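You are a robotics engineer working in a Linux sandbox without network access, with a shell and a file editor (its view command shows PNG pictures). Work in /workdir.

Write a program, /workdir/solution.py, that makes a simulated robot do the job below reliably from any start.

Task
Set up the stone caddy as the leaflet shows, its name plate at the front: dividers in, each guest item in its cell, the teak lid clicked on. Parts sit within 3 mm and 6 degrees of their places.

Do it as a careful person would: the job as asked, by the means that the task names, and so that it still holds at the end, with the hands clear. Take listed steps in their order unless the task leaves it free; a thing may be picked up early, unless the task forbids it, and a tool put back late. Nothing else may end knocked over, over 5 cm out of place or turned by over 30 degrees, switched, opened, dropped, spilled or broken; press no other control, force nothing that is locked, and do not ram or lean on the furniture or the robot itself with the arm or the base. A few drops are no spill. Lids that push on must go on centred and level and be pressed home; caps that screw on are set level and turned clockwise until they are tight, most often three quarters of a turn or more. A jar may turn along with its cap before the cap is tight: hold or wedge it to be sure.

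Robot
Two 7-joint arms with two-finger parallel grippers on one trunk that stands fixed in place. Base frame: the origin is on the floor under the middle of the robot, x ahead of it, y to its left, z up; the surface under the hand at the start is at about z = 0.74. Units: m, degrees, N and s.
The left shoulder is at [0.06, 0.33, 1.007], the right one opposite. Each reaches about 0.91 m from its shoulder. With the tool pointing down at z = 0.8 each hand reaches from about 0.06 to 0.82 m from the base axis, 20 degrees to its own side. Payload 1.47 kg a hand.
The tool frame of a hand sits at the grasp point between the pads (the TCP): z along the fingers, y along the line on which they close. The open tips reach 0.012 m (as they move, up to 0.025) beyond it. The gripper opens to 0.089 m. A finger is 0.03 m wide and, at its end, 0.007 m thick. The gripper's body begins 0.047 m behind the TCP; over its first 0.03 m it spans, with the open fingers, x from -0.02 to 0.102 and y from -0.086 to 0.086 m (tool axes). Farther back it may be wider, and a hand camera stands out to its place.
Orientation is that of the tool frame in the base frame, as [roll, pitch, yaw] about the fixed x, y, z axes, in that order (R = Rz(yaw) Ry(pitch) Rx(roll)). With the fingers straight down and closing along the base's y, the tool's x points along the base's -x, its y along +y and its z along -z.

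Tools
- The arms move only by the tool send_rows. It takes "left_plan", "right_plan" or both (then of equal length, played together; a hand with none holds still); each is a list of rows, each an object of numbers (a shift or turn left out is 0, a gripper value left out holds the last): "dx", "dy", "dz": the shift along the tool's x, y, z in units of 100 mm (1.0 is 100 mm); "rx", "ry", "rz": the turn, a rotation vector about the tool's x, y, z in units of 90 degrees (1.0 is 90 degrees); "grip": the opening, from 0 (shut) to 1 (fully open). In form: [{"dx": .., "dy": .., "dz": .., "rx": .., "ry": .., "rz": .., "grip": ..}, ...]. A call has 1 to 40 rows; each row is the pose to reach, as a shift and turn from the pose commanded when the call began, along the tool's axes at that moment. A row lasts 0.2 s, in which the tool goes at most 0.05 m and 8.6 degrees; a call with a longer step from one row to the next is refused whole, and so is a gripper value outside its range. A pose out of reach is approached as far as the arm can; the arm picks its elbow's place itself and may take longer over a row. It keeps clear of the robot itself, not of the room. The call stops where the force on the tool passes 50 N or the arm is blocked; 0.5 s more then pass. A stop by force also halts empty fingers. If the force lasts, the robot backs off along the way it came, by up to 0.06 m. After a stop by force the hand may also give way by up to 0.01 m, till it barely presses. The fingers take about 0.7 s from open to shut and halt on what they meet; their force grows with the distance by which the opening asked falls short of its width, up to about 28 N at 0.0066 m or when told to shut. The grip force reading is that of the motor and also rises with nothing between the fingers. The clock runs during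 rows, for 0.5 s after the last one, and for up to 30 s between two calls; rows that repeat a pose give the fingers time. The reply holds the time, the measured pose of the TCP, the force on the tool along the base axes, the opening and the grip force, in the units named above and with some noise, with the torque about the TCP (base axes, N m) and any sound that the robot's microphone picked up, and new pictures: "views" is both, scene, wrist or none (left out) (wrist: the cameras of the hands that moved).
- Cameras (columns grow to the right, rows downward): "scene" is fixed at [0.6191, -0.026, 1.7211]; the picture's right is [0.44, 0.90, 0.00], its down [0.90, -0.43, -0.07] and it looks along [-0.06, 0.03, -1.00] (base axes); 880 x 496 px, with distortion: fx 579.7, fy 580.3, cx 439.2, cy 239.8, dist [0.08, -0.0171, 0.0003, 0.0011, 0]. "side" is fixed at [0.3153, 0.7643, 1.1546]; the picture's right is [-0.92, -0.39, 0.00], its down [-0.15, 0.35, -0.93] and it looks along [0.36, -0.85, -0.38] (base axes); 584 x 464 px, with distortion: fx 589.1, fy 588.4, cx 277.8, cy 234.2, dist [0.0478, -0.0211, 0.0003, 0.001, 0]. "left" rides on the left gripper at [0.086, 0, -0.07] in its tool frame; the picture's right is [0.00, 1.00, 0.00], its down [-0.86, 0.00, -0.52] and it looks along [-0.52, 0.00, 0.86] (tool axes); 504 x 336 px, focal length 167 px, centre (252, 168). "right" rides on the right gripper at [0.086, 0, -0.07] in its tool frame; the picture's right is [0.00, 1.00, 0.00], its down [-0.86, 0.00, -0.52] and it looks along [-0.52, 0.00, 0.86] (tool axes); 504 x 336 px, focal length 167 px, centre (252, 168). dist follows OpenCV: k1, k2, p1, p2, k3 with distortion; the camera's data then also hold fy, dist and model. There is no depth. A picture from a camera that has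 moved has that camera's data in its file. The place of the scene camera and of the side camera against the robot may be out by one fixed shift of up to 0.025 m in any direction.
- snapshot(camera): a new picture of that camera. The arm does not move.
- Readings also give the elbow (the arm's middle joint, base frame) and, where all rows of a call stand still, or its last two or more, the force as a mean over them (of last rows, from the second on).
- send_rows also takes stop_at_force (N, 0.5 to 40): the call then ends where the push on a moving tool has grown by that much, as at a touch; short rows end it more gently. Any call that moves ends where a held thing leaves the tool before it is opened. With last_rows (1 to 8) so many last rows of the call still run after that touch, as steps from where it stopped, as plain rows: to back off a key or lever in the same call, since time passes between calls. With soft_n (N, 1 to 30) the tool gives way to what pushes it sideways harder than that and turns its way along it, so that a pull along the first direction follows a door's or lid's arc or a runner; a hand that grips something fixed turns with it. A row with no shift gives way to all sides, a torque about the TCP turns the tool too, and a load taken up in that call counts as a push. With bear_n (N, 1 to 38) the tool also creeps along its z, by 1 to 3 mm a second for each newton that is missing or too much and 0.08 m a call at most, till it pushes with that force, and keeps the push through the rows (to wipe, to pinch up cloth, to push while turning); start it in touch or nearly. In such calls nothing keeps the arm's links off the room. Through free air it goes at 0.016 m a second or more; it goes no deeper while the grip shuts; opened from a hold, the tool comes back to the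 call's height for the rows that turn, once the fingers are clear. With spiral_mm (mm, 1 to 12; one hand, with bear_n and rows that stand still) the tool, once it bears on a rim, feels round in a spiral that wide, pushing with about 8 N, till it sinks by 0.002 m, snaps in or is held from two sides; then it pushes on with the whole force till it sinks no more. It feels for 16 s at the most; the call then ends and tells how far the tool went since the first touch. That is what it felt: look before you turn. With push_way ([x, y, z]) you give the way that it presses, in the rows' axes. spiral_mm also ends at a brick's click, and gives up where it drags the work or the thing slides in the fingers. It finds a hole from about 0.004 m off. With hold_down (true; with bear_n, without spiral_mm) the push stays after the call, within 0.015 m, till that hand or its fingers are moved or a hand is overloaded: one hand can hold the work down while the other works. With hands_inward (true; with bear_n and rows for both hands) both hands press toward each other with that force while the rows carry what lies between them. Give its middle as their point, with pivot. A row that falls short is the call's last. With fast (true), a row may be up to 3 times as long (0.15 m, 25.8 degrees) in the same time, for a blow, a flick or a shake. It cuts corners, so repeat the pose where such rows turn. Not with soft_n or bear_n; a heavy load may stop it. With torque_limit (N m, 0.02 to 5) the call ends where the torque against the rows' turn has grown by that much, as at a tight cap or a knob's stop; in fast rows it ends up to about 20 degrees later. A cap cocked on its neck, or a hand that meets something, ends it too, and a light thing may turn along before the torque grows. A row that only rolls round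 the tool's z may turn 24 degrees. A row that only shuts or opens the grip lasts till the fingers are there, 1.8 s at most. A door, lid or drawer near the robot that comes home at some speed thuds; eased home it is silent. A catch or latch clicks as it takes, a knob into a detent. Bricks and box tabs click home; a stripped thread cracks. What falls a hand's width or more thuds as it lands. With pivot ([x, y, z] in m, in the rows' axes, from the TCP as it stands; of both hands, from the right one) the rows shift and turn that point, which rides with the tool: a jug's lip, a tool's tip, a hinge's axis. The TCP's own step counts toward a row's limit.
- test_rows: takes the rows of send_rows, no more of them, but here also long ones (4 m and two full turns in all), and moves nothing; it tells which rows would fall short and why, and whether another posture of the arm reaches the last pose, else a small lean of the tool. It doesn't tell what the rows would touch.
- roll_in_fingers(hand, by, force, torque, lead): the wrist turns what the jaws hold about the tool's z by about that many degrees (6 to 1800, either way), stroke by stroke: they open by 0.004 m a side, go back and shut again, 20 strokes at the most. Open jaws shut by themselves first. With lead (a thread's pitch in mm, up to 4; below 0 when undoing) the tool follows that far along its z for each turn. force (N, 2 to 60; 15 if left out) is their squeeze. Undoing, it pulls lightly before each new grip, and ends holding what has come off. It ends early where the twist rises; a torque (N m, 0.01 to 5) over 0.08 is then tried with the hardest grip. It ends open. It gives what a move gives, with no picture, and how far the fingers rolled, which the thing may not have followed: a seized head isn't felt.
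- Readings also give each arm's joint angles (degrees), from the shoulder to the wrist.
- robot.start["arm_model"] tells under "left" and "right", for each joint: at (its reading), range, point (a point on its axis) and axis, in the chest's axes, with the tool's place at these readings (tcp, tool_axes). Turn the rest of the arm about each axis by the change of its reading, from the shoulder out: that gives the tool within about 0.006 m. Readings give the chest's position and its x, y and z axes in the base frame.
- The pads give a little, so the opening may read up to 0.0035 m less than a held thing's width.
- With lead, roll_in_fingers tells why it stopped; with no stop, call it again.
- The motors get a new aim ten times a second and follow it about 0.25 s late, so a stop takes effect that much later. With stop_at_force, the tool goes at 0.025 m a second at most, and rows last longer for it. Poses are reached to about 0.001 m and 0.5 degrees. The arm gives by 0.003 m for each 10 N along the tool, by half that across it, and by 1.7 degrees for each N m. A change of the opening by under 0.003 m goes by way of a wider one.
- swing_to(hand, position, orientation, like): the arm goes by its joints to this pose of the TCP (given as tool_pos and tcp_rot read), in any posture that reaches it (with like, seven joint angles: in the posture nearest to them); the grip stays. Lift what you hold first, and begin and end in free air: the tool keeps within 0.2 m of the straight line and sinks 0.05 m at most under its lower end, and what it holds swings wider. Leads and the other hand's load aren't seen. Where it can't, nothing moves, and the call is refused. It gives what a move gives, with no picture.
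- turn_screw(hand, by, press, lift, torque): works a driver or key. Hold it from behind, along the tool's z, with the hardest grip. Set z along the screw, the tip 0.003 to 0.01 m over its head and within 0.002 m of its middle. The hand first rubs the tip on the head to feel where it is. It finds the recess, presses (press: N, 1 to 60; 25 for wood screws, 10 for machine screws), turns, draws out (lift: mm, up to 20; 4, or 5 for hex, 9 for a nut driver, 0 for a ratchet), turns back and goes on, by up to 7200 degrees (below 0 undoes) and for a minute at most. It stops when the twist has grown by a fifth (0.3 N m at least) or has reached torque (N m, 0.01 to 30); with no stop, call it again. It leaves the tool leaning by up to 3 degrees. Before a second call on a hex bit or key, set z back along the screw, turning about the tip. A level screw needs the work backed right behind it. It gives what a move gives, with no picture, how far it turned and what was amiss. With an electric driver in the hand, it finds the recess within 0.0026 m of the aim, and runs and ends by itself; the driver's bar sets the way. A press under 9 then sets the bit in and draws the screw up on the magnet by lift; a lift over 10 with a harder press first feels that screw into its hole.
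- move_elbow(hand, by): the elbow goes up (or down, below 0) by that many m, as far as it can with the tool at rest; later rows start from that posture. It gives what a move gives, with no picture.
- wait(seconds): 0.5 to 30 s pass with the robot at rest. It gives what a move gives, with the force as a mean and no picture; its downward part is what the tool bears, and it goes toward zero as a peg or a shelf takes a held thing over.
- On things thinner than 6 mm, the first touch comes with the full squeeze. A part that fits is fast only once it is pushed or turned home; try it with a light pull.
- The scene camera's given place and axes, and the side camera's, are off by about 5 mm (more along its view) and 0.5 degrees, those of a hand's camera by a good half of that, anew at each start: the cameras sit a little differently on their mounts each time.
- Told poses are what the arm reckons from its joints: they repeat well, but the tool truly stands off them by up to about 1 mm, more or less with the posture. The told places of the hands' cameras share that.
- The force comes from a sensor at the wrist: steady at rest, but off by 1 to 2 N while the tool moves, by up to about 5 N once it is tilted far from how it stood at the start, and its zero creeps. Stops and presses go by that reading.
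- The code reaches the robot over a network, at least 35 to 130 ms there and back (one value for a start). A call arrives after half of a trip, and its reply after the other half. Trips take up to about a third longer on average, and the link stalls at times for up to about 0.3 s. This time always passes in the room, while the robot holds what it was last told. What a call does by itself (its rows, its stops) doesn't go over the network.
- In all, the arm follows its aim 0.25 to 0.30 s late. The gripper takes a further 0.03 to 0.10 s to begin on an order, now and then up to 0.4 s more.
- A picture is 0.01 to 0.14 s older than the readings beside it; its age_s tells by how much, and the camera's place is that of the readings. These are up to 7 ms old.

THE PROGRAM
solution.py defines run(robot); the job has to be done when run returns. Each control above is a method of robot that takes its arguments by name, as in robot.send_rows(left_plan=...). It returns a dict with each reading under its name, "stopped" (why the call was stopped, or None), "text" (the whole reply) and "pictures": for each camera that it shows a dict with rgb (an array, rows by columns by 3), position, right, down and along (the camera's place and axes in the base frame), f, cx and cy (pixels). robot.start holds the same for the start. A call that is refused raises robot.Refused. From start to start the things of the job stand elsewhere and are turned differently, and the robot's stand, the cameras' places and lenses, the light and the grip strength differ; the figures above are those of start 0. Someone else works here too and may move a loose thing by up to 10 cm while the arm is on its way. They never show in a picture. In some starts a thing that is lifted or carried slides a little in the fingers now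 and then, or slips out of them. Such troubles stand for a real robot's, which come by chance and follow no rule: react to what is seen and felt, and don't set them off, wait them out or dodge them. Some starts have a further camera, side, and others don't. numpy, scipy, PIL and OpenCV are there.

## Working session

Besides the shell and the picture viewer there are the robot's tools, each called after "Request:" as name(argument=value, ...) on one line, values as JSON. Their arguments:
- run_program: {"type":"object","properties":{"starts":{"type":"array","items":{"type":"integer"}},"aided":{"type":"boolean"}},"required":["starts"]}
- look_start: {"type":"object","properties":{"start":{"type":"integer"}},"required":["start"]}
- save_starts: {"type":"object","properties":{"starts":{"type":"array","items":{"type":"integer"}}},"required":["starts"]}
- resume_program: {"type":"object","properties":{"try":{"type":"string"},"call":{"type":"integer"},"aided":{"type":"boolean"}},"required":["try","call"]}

Start 0 reads:
t: 0.0
left_tool_pos: [0.4297, 0.1722, 1.0565]
left_tcp_rot: [-180.0, 0.0, -180.0]
left_force: [0.0, 0.0, 0.0]
left_wrist_torque: [0.0, 0.0, 0.0]
left_finger_gap: 0.0887
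left_grip_force: 0.1
left_joint angles: [39.5, -15.6, -14.3, 117.8, -3.9, 77.4, -153.4]
left_elbow: [0.0449, 0.3591, 1.3028]
right_tool_pos: [0.5516, -0.2249, 0.9898]
right_tcp_rot: [180.0, 0.0, 180.0]
right_force: [0.0, 0.0, 0.0]
right_wrist_torque: [0.0, 0.0, 0.0]
right_finger_gap: 0.0887
right_grip_force: 0.0
right_joint angles: [-60.2, 35.9, 90.2, 104.5, -36.8, 78.4, -141.4]
right_elbow: [0.1913, -0.4531, 1.2441]
chest position: [-0.0001, -0.0001, 1.007]
chest axes: [[1.0, -0.0002, 0.0], [0.0002, 1.0, 0.0], [0.0, 0.0, 1.0]]
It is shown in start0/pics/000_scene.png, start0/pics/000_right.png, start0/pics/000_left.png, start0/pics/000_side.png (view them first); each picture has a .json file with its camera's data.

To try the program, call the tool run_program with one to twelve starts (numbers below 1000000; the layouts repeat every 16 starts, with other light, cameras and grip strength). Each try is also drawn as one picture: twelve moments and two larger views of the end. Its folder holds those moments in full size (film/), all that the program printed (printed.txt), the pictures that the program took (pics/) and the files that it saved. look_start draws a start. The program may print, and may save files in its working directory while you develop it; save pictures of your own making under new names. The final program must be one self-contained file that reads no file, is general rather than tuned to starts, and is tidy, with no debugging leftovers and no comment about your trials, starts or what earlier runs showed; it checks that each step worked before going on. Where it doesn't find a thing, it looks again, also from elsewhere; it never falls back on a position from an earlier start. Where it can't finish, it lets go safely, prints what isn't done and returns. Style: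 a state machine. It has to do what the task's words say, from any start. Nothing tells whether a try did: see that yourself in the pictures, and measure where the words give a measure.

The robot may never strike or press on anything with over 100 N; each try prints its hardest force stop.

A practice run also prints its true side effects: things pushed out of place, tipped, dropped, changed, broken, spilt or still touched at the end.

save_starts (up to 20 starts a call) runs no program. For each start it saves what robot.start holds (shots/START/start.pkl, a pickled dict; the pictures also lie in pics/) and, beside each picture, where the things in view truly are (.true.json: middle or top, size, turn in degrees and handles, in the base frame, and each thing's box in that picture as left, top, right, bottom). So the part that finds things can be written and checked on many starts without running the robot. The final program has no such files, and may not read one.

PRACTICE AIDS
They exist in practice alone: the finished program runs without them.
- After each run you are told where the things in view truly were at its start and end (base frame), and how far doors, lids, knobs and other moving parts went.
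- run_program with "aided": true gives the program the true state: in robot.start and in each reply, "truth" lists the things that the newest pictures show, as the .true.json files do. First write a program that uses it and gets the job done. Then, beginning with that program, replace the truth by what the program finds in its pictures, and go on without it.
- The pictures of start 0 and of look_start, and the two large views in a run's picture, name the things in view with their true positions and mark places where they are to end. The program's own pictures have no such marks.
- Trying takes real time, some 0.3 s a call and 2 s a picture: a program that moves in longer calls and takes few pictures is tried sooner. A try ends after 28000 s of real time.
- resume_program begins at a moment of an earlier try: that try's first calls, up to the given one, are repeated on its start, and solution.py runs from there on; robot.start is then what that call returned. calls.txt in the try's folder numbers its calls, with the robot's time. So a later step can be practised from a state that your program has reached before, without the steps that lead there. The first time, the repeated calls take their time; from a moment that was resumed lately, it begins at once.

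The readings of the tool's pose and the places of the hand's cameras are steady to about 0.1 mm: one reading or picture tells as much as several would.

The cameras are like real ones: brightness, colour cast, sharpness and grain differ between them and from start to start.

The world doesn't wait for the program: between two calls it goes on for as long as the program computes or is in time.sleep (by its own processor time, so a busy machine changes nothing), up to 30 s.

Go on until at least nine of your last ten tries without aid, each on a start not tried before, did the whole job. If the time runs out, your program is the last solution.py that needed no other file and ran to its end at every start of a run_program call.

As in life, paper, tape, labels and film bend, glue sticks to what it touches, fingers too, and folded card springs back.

```bash
cd /workdir; ls -laR . | head -50; for f in start0/pics/*.json; do echo $f; cat $f; echo; done; nproc; free -g; python3 -V; pip list 2>/dev/null
```

```text
.:
total 16
drwxr-xr-x  4 agent agent 4096 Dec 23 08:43 .
drwxr-xr-x 22 root  root  4096 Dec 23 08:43 ..
drwxr-xr-x  2 agent agent 4096 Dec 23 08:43 pics
drwxr-xr-x  3 agent agent 4096 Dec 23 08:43 start0

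./pics:
total 8
drwxr-xr-x 2 agent agent 4096 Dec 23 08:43 .
drwxr-xr-x 4 agent agent 4096 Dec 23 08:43 ..

./start0:
total 12
drwxr-xr-x 3 agent agent 4096 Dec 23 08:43 .
drwxr-xr-x 4 agent agent 4096 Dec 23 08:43 ..
drwxr-xr-x 2 agent agent 4096 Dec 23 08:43 pics

./start0/pics:
total 1540
drwxr-xr-x 2 agent agent   4096 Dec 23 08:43 .
drwxr-xr-x 3 agent agent   4096 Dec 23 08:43 ..
-rw-r--r-- 1 agent agent    195 Jan  1  1970 000_left.json
-rw-r--r-- 1 agent agent 207582 Jan  1  1970 000_left.png
-rw-r--r-- 1 agent agent    194 Jan  1  1970 000_right.json
-rw-r--r-- 1 agent agent 271985 Jan  1  1970 000_right.png
-rw-r--r-- 1 agent agent    272 Jan  1  1970 000_scene.json
-rw-r--r-- 1 agent agent 664420 Jan  1  1970 000_scene.png
-rw-r--r-- 1 agent agent    275 Jan  1  1970 000_side.json
-rw-r--r-- 1 agent agent 399283 Jan  1  1970 000_side.png
start0/pics/000_left.json
{"position": [0.3428, 0.1723, 1.1251], "right": [0.0002, 1.0, 0.0006], "down": [0.8561, -0.0004, 0.5169], "along": [0.5169, 0.0004, -0.8561], "f": 166.6, "cx": 252.0, "cy": 168.0, "age_s": 0.096}
start0/pics/000_right.json
{"position": [0.4648, -0.2241, 1.059], "right": [-0.0001, 1.0, 0.0006], "down": [0.856, -0.0002, 0.5171], "along": [0.5171, 0.0005, -0.856], "f": 166.6, "cx": 252.0, "cy": 168.0, "age_s": 0.096}
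start0/pics/000_scene.json
{"position": [0.6191, -0.026, 1.7211], "right": [0.4361, 0.8999, 0.0], "down": [0.8975, -0.435, -0.0721], "along": [-0.0649, 0.0315, -0.9974], "f": 579.7, "cx": 439.2, "cy": 239.8, "fy": 580.3, "dist": [0.08, -0.0171, 0.0003, 0.0011, 0], "model": "radial", "age_s": 0.081}
start0/pics/000_side.json
{"position": [0.3153, 0.7643, 1.1546], "right": [-0.9221, -0.3869, 0.0], "down": [-0.1455, 0.3468, -0.9266], "along": [0.3585, -0.8544, -0.3761], "f": 589.1, "cx": 277.8, "cy": 234.2, "fy": 588.4, "dist": [0.0478, -0.0211, 0.0003, 0.001, 0], "model": "radial", "age_s": 0.09}
2
               total        used        free      shared  buff/cache   available
Mem:               3           0           3           0           0           3
Swap:              0           0           0
Python 3.13.15
```

View /workdir/start0/pics/000_scene.png

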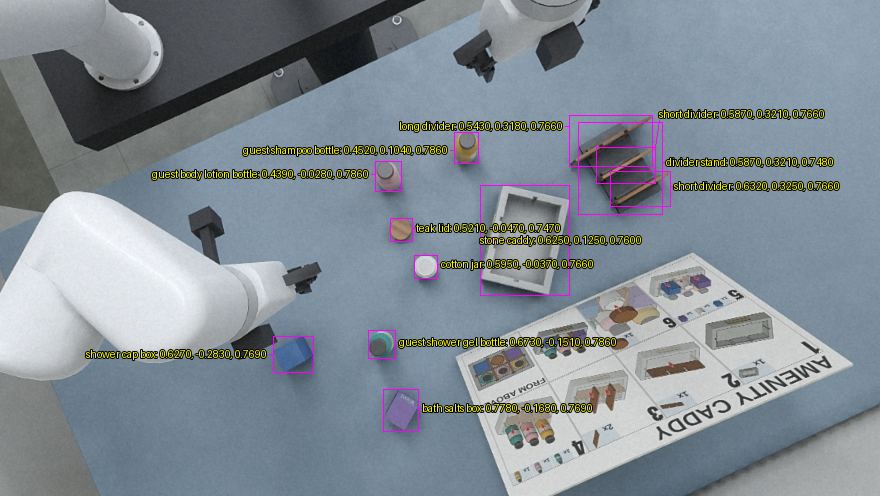

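View /workdir/start0/pics/000_right.png

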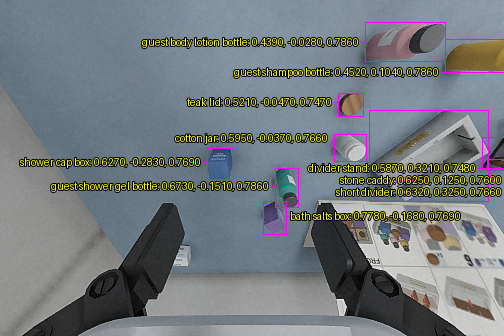

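View /workdir/start0/pics/000_left.png

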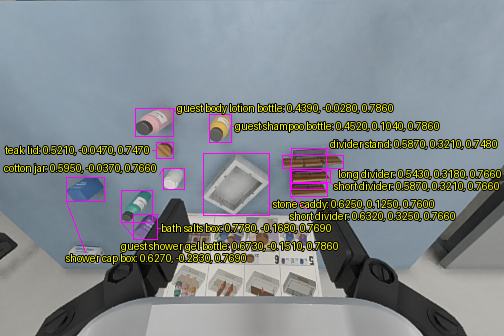

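View /workdir/start0/pics/000_side.png

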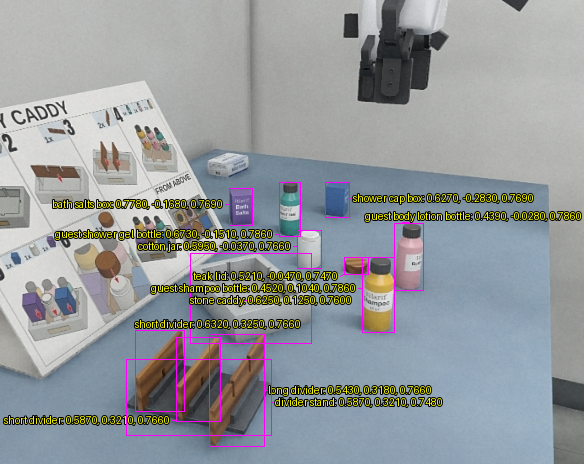

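Request:
save_starts(starts=[0,1,2,3,4,5,6,7,8,9,10,11,12,13,14,15])

```text
shots/0: start.pkl, pics/000_scene.true.json, pics/000_right.true.json, pics/000_left.true.json, pics/000_side.true.json
shots/1: start.pkl, pics/000_scene.true.json, pics/000_right.true.json, pics/000_left.true.json, pics/000_side.true.json
shots/2: start.pkl, pics/000_scene.true.json, pics/000_right.true.json, pics/000_left.true.json, pics/000_side.true.json
shots/3: start.pkl, pics/000_scene.true.json, pics/000_right.true.json, pics/000_left.true.json, pics/000_side.true.json
shots/4: start.pkl, pics/000_scene.true.json, pics/000_right.true.json, pics/000_left.true.json, pics/000_side.true.json
shots/5: start.pkl, pics/000_scene.true.json, pics/000_right.true.json, pics/000_left.true.json, pics/000_side.true.json
shots/6: start.pkl, pics/000_scene.true.json, pics/000_right.true.json, pics/000_left.true.json, pics/000_side.true.json
shots/7: start.pkl, pics/000_scene.true.json, pics/000_right.true.json, pics/000_left.true.json, pics/000_side.true.json
shots/8: start.pkl, pics/000_scene.true.json, pics/000_right.true.json, pics/000_left.true.json, pics/000_side.true.json
shots/9: start.pkl, pics/000_scene.true.json, pics/000_right.true.json, pics/000_left.true.json, pics/000_side.true.json
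shots/10: start.pkl, pics/000_scene.true.json, pics/000_right.true.json, pics/000_left.true.json, pics/000_side.true.json
shots/11: start.pkl, pics/000_scene.true.json, pics/000_right.true.json, pics/000_left.true.json, pics/000_side.true.json
shots/12: start.pkl, pics/000_scene.true.json, pics/000_right.true.json, pics/000_left.true.json, pics/000_side.true.json
shots/13: start.pkl, pics/000_scene.true.json, pics/000_right.true.json, pics/000_left.true.json, pics/000_side.true.json
shots/14: start.pkl, pics/000_scene.true.json, pics/000_right.true.json, pics/000_left.true.json, pics/000_side.true.json
shots/15: start.pkl, pics/000_scene.true.json, pics/000_right.true.json, pics/000_left.true.json, pics/000_side.true.json
```

```bash
cd /workdir; ls -R shots/0; cat shots/0/pics/000_scene.true.json; echo; python3 -c "
import pickle
d=pickle.load(open('shots/0/start.pkl','rb'))
for k,v in d.items():
    if k=='pictures':
        for c,p in v.items():
            print(c,{a:(b.shape if hasattr(b,'shape') and a=='rgb' else b) for a,b in p.items()})
    else: print(k,repr(v))
"; python3 -c "
import numpy,scipy,cv2,PIL;print(numpy.__version__,scipy.__version__,cv2.__version__,PIL.__version__)"; python3 -c "import matplotlib"; python3 -c "import sklearn"; python3 -c "import torch"; python3 -c "import mujoco"; which gcc g++
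```

```text
shots/0:
pics
start.pkl

shots/0/pics:
000_left.json
000_left.png
000_left.true.json
000_right.json
000_right.png
000_right.true.json
000_scene.json
000_scene.png
000_scene.true.json
000_side.json
000_side.png
000_side.true.json
{"time_s": 0.0, "things": [{"name": "stone caddy", "centre": [0.625, 0.125, 0.76], "size": [0.154, 0.109, 0.04], "yaw": -39.0, "tilt": 0, "foot_top_z": [0.74, 0.78], "box": [480, 185, 569, 295]}, {"name": "long divider", "centre": [0.543, 0.318, 0.766], "size": [0.137, 0.005, 0.04], "yaw": -86.0, "tilt": 0, "foot_top_z": [0.746, 0.786], "box": [569, 115, 652, 166]}, {"name": "short divider", "centre": [0.587, 0.321, 0.766], "size": [0.092, 0.005, 0.04], "yaw": -86.0, "tilt": 0, "foot_top_z": [0.746, 0.786], "box": [596, 147, 655, 183]}, {"name": "short divider", "centre": [0.632, 0.325, 0.766], "size": [0.092, 0.005, 0.04], "yaw": -86.0, "tilt": 0, "foot_top_z": [0.746, 0.786], "box": [610, 171, 670, 206]}, {"name": "guest shampoo bottle", "centre": [0.452, 0.104, 0.786], "size": [0.036, 0.036, 0.092], "yaw": -179.0, "tilt": 0, "foot_top_z": [0.74, 0.832], "box": [454, 132, 478, 163]}, {"name": "guest body lotion bottle", "centre": [0.439, -0.028, 0.786], "size": [0.036, 0.036, 0.092], "yaw": -90.0, "tilt": 0, "foot_top_z": [0.74, 0.832], "box": [375, 161, 401, 191]}, {"name": "guest shower gel bottle", "centre": [0.673, -0.151, 0.786], "size": [0.036, 0.036, 0.092], "yaw": 167.0, "tilt": 0, "foot_top_z": [0.74, 0.832], "box": [368, 330, 395, 358]}, {"name": "bath salts box", "centre": [0.778, -0.168, 0.769], "size": [0.037, 0.037, 0.058], "yaw": -146.0, "tilt": 0, "foot_top_z": [0.74, 0.798], "box": [383, 389, 418, 431]}, {"name": "shower cap box", "centre": [0.627, -0.283, 0.769], "size": [0.037, 0.037, 0.058], "yaw": 92.0, "tilt":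 0, "foot_top_z": [0.74, 0.798], "box": [273, 336, 313, 372]}, {"name": "cotton jar", "centre": [0.595, -0.037, 0.766], "size": [0.036, 0.036, 0.053], "yaw": -38.0, "tilt": 0, "foot_top_z": [0.74, 0.793], "box": [414, 255, 437, 278]}, {"name": "teak lid", "centre": [0.521, -0.047, 0.747], "size": [0.036, 0.036, 0.014], "yaw": 37.0, "tilt": 0, "foot_top_z": [0.74, 0.754], "box": [390, 218, 412, 241]}, {"name": "divider stand", "centre": [0.587, 0.321, 0.748], "size": [0.08, 0.13, 0.017], "yaw": -86.0, "tilt": 0, "foot_top_z": [0.74, 0.757], "box": [578, 122, 662, 214]}]}
stopped None
text 't: 0.0\nleft_tool_pos: [0.4297, 0.1722, 1.0565]\nleft_tcp_rot: [-180.0, 0.0, -180.0]\nleft_force: [0.0, 0.0, 0.0]\nleft_wrist_torque: [0.0, 0.0, 0.0]\nleft_finger_gap: 0.0887\nleft_grip_force: 0.1\nleft_joint angles: [39.5, -15.6, -14.3, 117.8, -3.9, 77.4, -153.4]\nleft_elbow: [0.0449, 0.3591, 1.3028]\nright_tool_pos: [0.5516, -0.2249, 0.9898]\nright_tcp_rot: [180.0, 0.0, 180.0]\nright_force: [0.0, 0.0, 0.0]\nright_wrist_torque: [0.0, 0.0, 0.0]\nright_finger_gap: 0.0887\nright_grip_force: 0.0\nright_joint angles: [-60.2, 35.9, 90.2, 104.5, -36.8, 78.4, -141.4]\nright_elbow: [0.1913, -0.4531, 1.2441]\nchest position: [-0.0001, -0.0001, 1.007]\nchest axes: [[1.0, -0.0002, 0.0], [0.0002, 1.0, 0.0], [0.0, 0.0, 1.0]]'
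t 0.0
left_tool_pos [0.4297, 0.1722, 1.0565]
left_tcp_rot [-180.0, 0.0, -180.0]
left_force [0.0, 0.0, 0.0]
left_wrist_torque [0.0, 0.0, 0.0]
left_finger_gap 0.0887
left_grip_force 0.1
left_joint angles [39.5, -15.6, -14.3, 117.8, -3.9, 77.4, -153.4]
left_elbow [0.0449, 0.3591, 1.3028]
right_tool_pos [0.5516, -0.2249, 0.9898]
right_tcp_rot [180.0, 0.0, 180.0]
right_force [0.0, 0.0, 0.0]
right_wrist_torque [0.0, 0.0, 0.0]
right_finger_gap 0.0887
right_grip_force 0.0
right_joint angles [-60.2, 35.9, 90.2, 104.5, -36.8, 78.4, -141.4]
right_elbow [0.1913, -0.4531, 1.2441]
chest position [-0.0001, -0.0001, 1.007]
chest axes [[1.0, -0.0002, 0.0], [0.0002, 1.0, 0.0], [0.0, 0.0, 1.0]]
scene {'position': array([ 0.6191, -0.026 ,  1.7211]), 'right': array([0.4361, 0.8999, 0.    ]), 'down': array([ 0.8975, -0.435 , -0.0721]), 'along': array([-0.0649,  0.0315, -0.9974]), 'f': 579.7, 'cx': 439.2, 'cy': 239.8, 'fy': 580.3, 'dist': array([ 0.08  , -0.0171,  0.0003,  0.0011,  0.    ]), 'model': 'radial', 'age_s': 0.081, 'rgb': (496, 880, 3)}
right {'position': array([ 0.4648, -0.2241,  1.059 ]), 'right': array([-1.e-04,  1.e+00,  6.e-04]), 'down': array([ 8.560e-01, -2.000e-04,  5.171e-01]), 'along': array([ 5.171e-01,  5.000e-04, -8.560e-01]), 'f': 166.6, 'cx': 252.0, 'cy': 168.0, 'age_s': 0.096, 'rgb': (336, 504, 3)}
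left {'position': array([0.3428, 0.1723, 1.1251]), 'right': array([2.e-04, 1.e+00, 6.e-04]), 'down': array([ 8.561e-01, -4.000e-04,  5.169e-01]), 'along': array([ 5.169e-01,  4.000e-04, -8.561e-01]), 'f': 166.6, 'cx': 252.0, 'cy': 168.0, 'age_s': 0.096, 'rgb': (336, 504, 3)}
side {'position': array([0.3153, 0.7643, 1.1546]), 'right': array([-0.9221, -0.3869,  0.    ]), 'down': array([-0.1455,  0.3468, -0.9266]), 'along': array([ 0.3585, -0.8544, -0.3761]), 'f': 589.1, 'cx': 277.8, 'cy': 234.2, 'fy': 588.4, 'dist': array([ 0.0478, -0.0211,  0.0003,  0.001 ,  0.    ]), 'model': 'radial', 'age_s': 0.09, 'rgb': (464, 584, 3)}
arm_model {'left': {'at': [39.5, -15.55, -14.25, 117.79, -3.88, 77.35, -153.4], 'range': [[-175.0, 175.0], [-116.0, 118.0], [-175.0, 175.0], [-3.0, 181.0], [-175.0, 175.0], [-95.0, 178.0], [-175.0, 175.0]], 'point': [[0.06, 0.33, 0.0], [0.06, 0.33, 0.0], [-0.0006, 0.38, 0.2823], [0.0454, 0.3588, 0.2959], [0.3617, 0.2062, 0.2963], [0.3617, 0.2062, 0.2963], [0.4297, 0.1722, 0.1992]], 'axis': [[0.0, 0.0, -1.0], [0.6361, 0.7716, 0.0], [0.2069, -0.1706, -0.9634], [0.4335, 0.8987, -0.066], [-0.8724, 0.4369, 0.2192], [0.4478, 0.8942, 0.0], [0.0003, -0.0002, 1.0]], 'slides': [False, False, False, False, False, False, False], 'tcp': [0.4296, 0.1722, 0.0494], 'tool_axes': [[-1.0, 0.0, 0.0003], [0.0, 1.0, 0.0002], [-0.0003, 0.0002, -1.0]]}, 'right': {'at': [-60.18, 35.94, 90.17, 104.46, -36.79, 78.41, -141.43], 'range': [[-175.0, 175.0], [-116.0, 118.0], [-175.0, 175.0], [-3.0, 181.0], [-175.0, 175.0], [-95.0, 178.0], [-175.0, 175.0]], 'point': [[0.06, -0.33, 0.0], [0.06, -0.33, 0.0], [0.1455, -0.4792, 0.2372], [0.191, -0.453, 0.2373], [0.492, -0.2723, 0.2295], [0.492, -0.2723, 0.2295], [0.5515, -0.2249, 0.1325]], 'axis': [[0.0, 0.0, 1.0], [0.8676, 0.4973, 0.0], [0.2919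, -0.5092, 0.8097], [-0.4052, 0.701, 0.5869], [0.7661, 0.6107, -0.2005], [-0.6233, 0.7819, 0.0001], [0.0003, 0.0004, -1.0]], 'slides': [False, False, False, False, False, False, False], 'tcp': [0.5515, -0.2249, -0.0173], 'tool_axes': [[-1.0, 0.0001, -0.0003], [0.0001, 1.0, 0.0004], [0.0003, 0.0004, -1.0]]}}
2.3.5 1.16.1 4.12.0 12.3.0Traceback (most recent call last):
  File "<string>", line 1, in <module>
    import matplotlib
ModuleNotFoundError: No module named 'matplotlib'
Traceback (most recent call last):
  File "<string>", line 1, in <module>
    import sklearn
ModuleNotFoundError: No module named 'sklearn'
Traceback (most recent call last):
  File "<string>", line 1, in <module>
    import torch
ModuleNotFoundError: No module named 'torch'
which: no gcc in (/usr/local/sbin:/usr/local/bin:/usr/sbin:/usr/bin:/sbin:/bin)
which: no g++ in (/usr/local/sbin:/usr/local/bin:/usr/sbin:/usr/bin:/sbin:/bin)
```

View /workdir/shots/0/pics/000_scene.png

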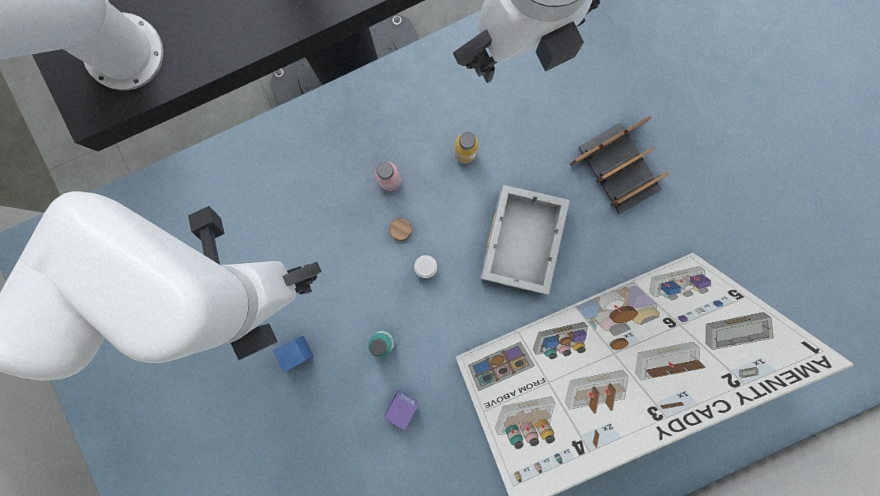

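```bash
cd /workdir; mkdir -p dev/out; cat > dev/montage.py <<'E'
import pickle,cv2,numpy as np,json
def load(s): return pickle.load(open(f'/workdir/shots/{s}/start.pkl','rb'))
for g in range(4):
    ims=[]
    for s in range(g*4,g*4+4):
        d=load(s); im=d['pictures']['scene']['rgb'][:,:,::-1].copy()
        cv2.putText(im,str(s),(5,25),0,0.9,(0,0,255),2); ims.append(cv2.resize(im,(880,496)))
    cv2.imwrite(f'/workdir/dev/out/m{g}.png',np.vstack([np.hstack(ims[:2]),np.hstack(ims[2:])]))
for s in range(16):
    d=load(s); print(s,{c:(p['rgb'].shape,np.round(p['position'],2).tolist(),p['f']) for c,p in d['pictures'].items()})
im=load(0)['pictures']['side']['rgb'][60:400,0:240,::-1]
cv2.imwrite('/workdir/dev/out/a.png',cv2.resize(im,None,fx=3,fy=3,interpolation=cv2.INTER_CUBIC))
E
python3 dev/montage.py
```

```text
0 {'scene': ((496, 880, 3), [0.62, -0.03, 1.72], 579.7), 'right': ((336, 504, 3), [0.46, -0.22, 1.06], 166.6), 'left': ((336, 504, 3), [0.34, 0.17, 1.13], 166.6), 'side': ((464, 584, 3), [0.32, 0.76, 1.15], 589.1)}
1 {'scene': ((496, 880, 3), [0.4, 0.09, 1.71], 548.6), 'right': ((336, 504, 3), [0.32, -0.21, 1.13], 166.6), 'left': ((336, 504, 3), [0.29, 0.09, 1.14], 166.6), 'side': ((464, 584, 3), [0.24, -0.78, 1.19], 554.3)}
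2 {'scene': ((496, 880, 3), [0.36, -0.2, 1.75], 486.1), 'right': ((336, 504, 3), [0.33, -0.21, 1.09], 166.6), 'left': ((336, 504, 3), [0.36, 0.14, 1.07], 166.6), 'side': ((464, 584, 3), [0.17, -0.77, 1.18], 519.6)}
3 {'scene': ((496, 880, 3), [0.54, -0.08, 1.7], 556.1), 'right': ((336, 504, 3), [0.32, -0.34, 1.09], 166.6), 'left': ((336, 504, 3), [0.37, 0.1, 1.07], 166.6), 'side': ((464, 584, 3), [0.46, 0.64, 1.05], 602.9)}
4 {'scene': ((496, 880, 3), [0.41, -0.11, 1.72], 529.6), 'right': ((336, 504, 3), [0.45, -0.2, 1.06], 166.6), 'left': ((336, 504, 3), [0.37, 0.26, 1.11], 166.6), 'side': ((464, 584, 3), [0.07, 0.71, 1.18], 589.8)}
5 {'scene': ((496, 880, 3), [0.36, -0.15, 1.78], 452.1), 'right': ((336, 504, 3), [0.32, -0.22, 1.16], 166.6), 'left': ((336, 504, 3), [0.34, 0.18, 1.09], 166.6), 'side': ((464, 584, 3), [0.16, 0.79, 1.19], 549.9)}
6 {'scene': ((496, 880, 3), [0.37, 0.19, 1.66], 649.4), 'right': ((336, 504, 3), [0.28, -0.14, 1.15], 166.6), 'left': ((336, 504, 3), [0.31, 0.24, 1.16], 166.6), 'side': ((464, 584, 3), [0.49, -0.73, 1.23], 593.8)}
7 {'scene': ((496, 880, 3), [0.6, 0.1, 1.79], 469.0), 'right': ((336, 504, 3), [0.32, -0.22, 1.11], 166.6), 'left': ((336, 504, 3), [0.34, 0.17, 1.13], 166.6), 'side': ((464, 584, 3), [0.13, 0.73, 1.11], 569.7)}
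8 {'scene': ((496, 880, 3), [0.24, 0.0, 1.75], 659.4), 'right': ((336, 504, 3), [0.32, -0.38, 1.16], 166.6), 'left': ((336, 504, 3), [0.42, 0.08, 1.11], 166.6), 'side': ((464, 584, 3), [0.19, 0.61, 1.23], 497.8)}
9 {'scene': ((496, 880, 3), [0.32, 0.4, 1.83], 671.2), 'right': ((336, 504, 3), [0.29, -0.09, 1.14], 166.6), 'left': ((336, 504, 3), [0.24, 0.63, 1.07], 166.6), 'side': ((464, 584, 3), [0.05, -0.6, 1.24], 636.1)}
10 {'scene': ((496, 880, 3), [0.45, 0.04, 1.77], 445.2), 'right': ((336, 504, 3), [0.28, -0.14, 1.16], 166.6), 'left': ((336, 504, 3), [0.36, 0.12, 1.12], 166.6), 'side': ((464, 584, 3), [0.12, -0.69, 1.26], 580.8)}
11 {'scene': ((496, 880, 3), [0.5, -0.1, 1.79], 432.6), 'right': ((336, 504, 3), [0.36, -0.12, 1.09], 166.6), 'left': ((336, 504, 3), [0.38, 0.33, 1.08], 166.6), 'side': ((464, 584, 3), [0.38, -0.7, 1.23], 531.1)}
12 {'scene': ((496, 880, 3), [0.62, 0.05, 1.78], 460.1), 'right': ((336, 504, 3), [0.41, -0.2, 1.06], 166.6), 'left': ((336, 504, 3), [0.36, 0.14, 1.08], 166.6), 'side': ((464, 584, 3), [0.42, 0.81, 1.17], 545.0)}
13 {'scene': ((496, 880, 3), [0.69, 0.14, 1.76], 539.2), 'right': ((336, 504, 3), [0.34, -0.18, 1.15], 166.6), 'left': ((336, 504, 3), [0.34, 0.17, 1.08], 166.6), 'side': ((464, 584, 3), [-0.05, 0.97, 1.22], 636.1)}
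14 {'scene': ((496, 880, 3), [0.39, 0.23, 1.72], 477.8), 'right': ((336, 504, 3), [0.33, -0.21, 1.1], 166.6), 'left': ((336, 504, 3), [0.29, 0.11, 1.14], 166.6), 'side': ((464, 584, 3), [0.21, 0.77, 1.14], 603.1)}
15 {'scene': ((496, 880, 3), [0.92, 0.08, 2.22], 671.2), 'right': ((336, 504, 3), [0.33, -0.21, 1.13], 166.6), 'left': ((336, 504, 3), [0.3, 0.56, 1.14], 166.6), 'side': ((464, 584, 3), [0.48, -0.81, 1.32], 614.7)}
```

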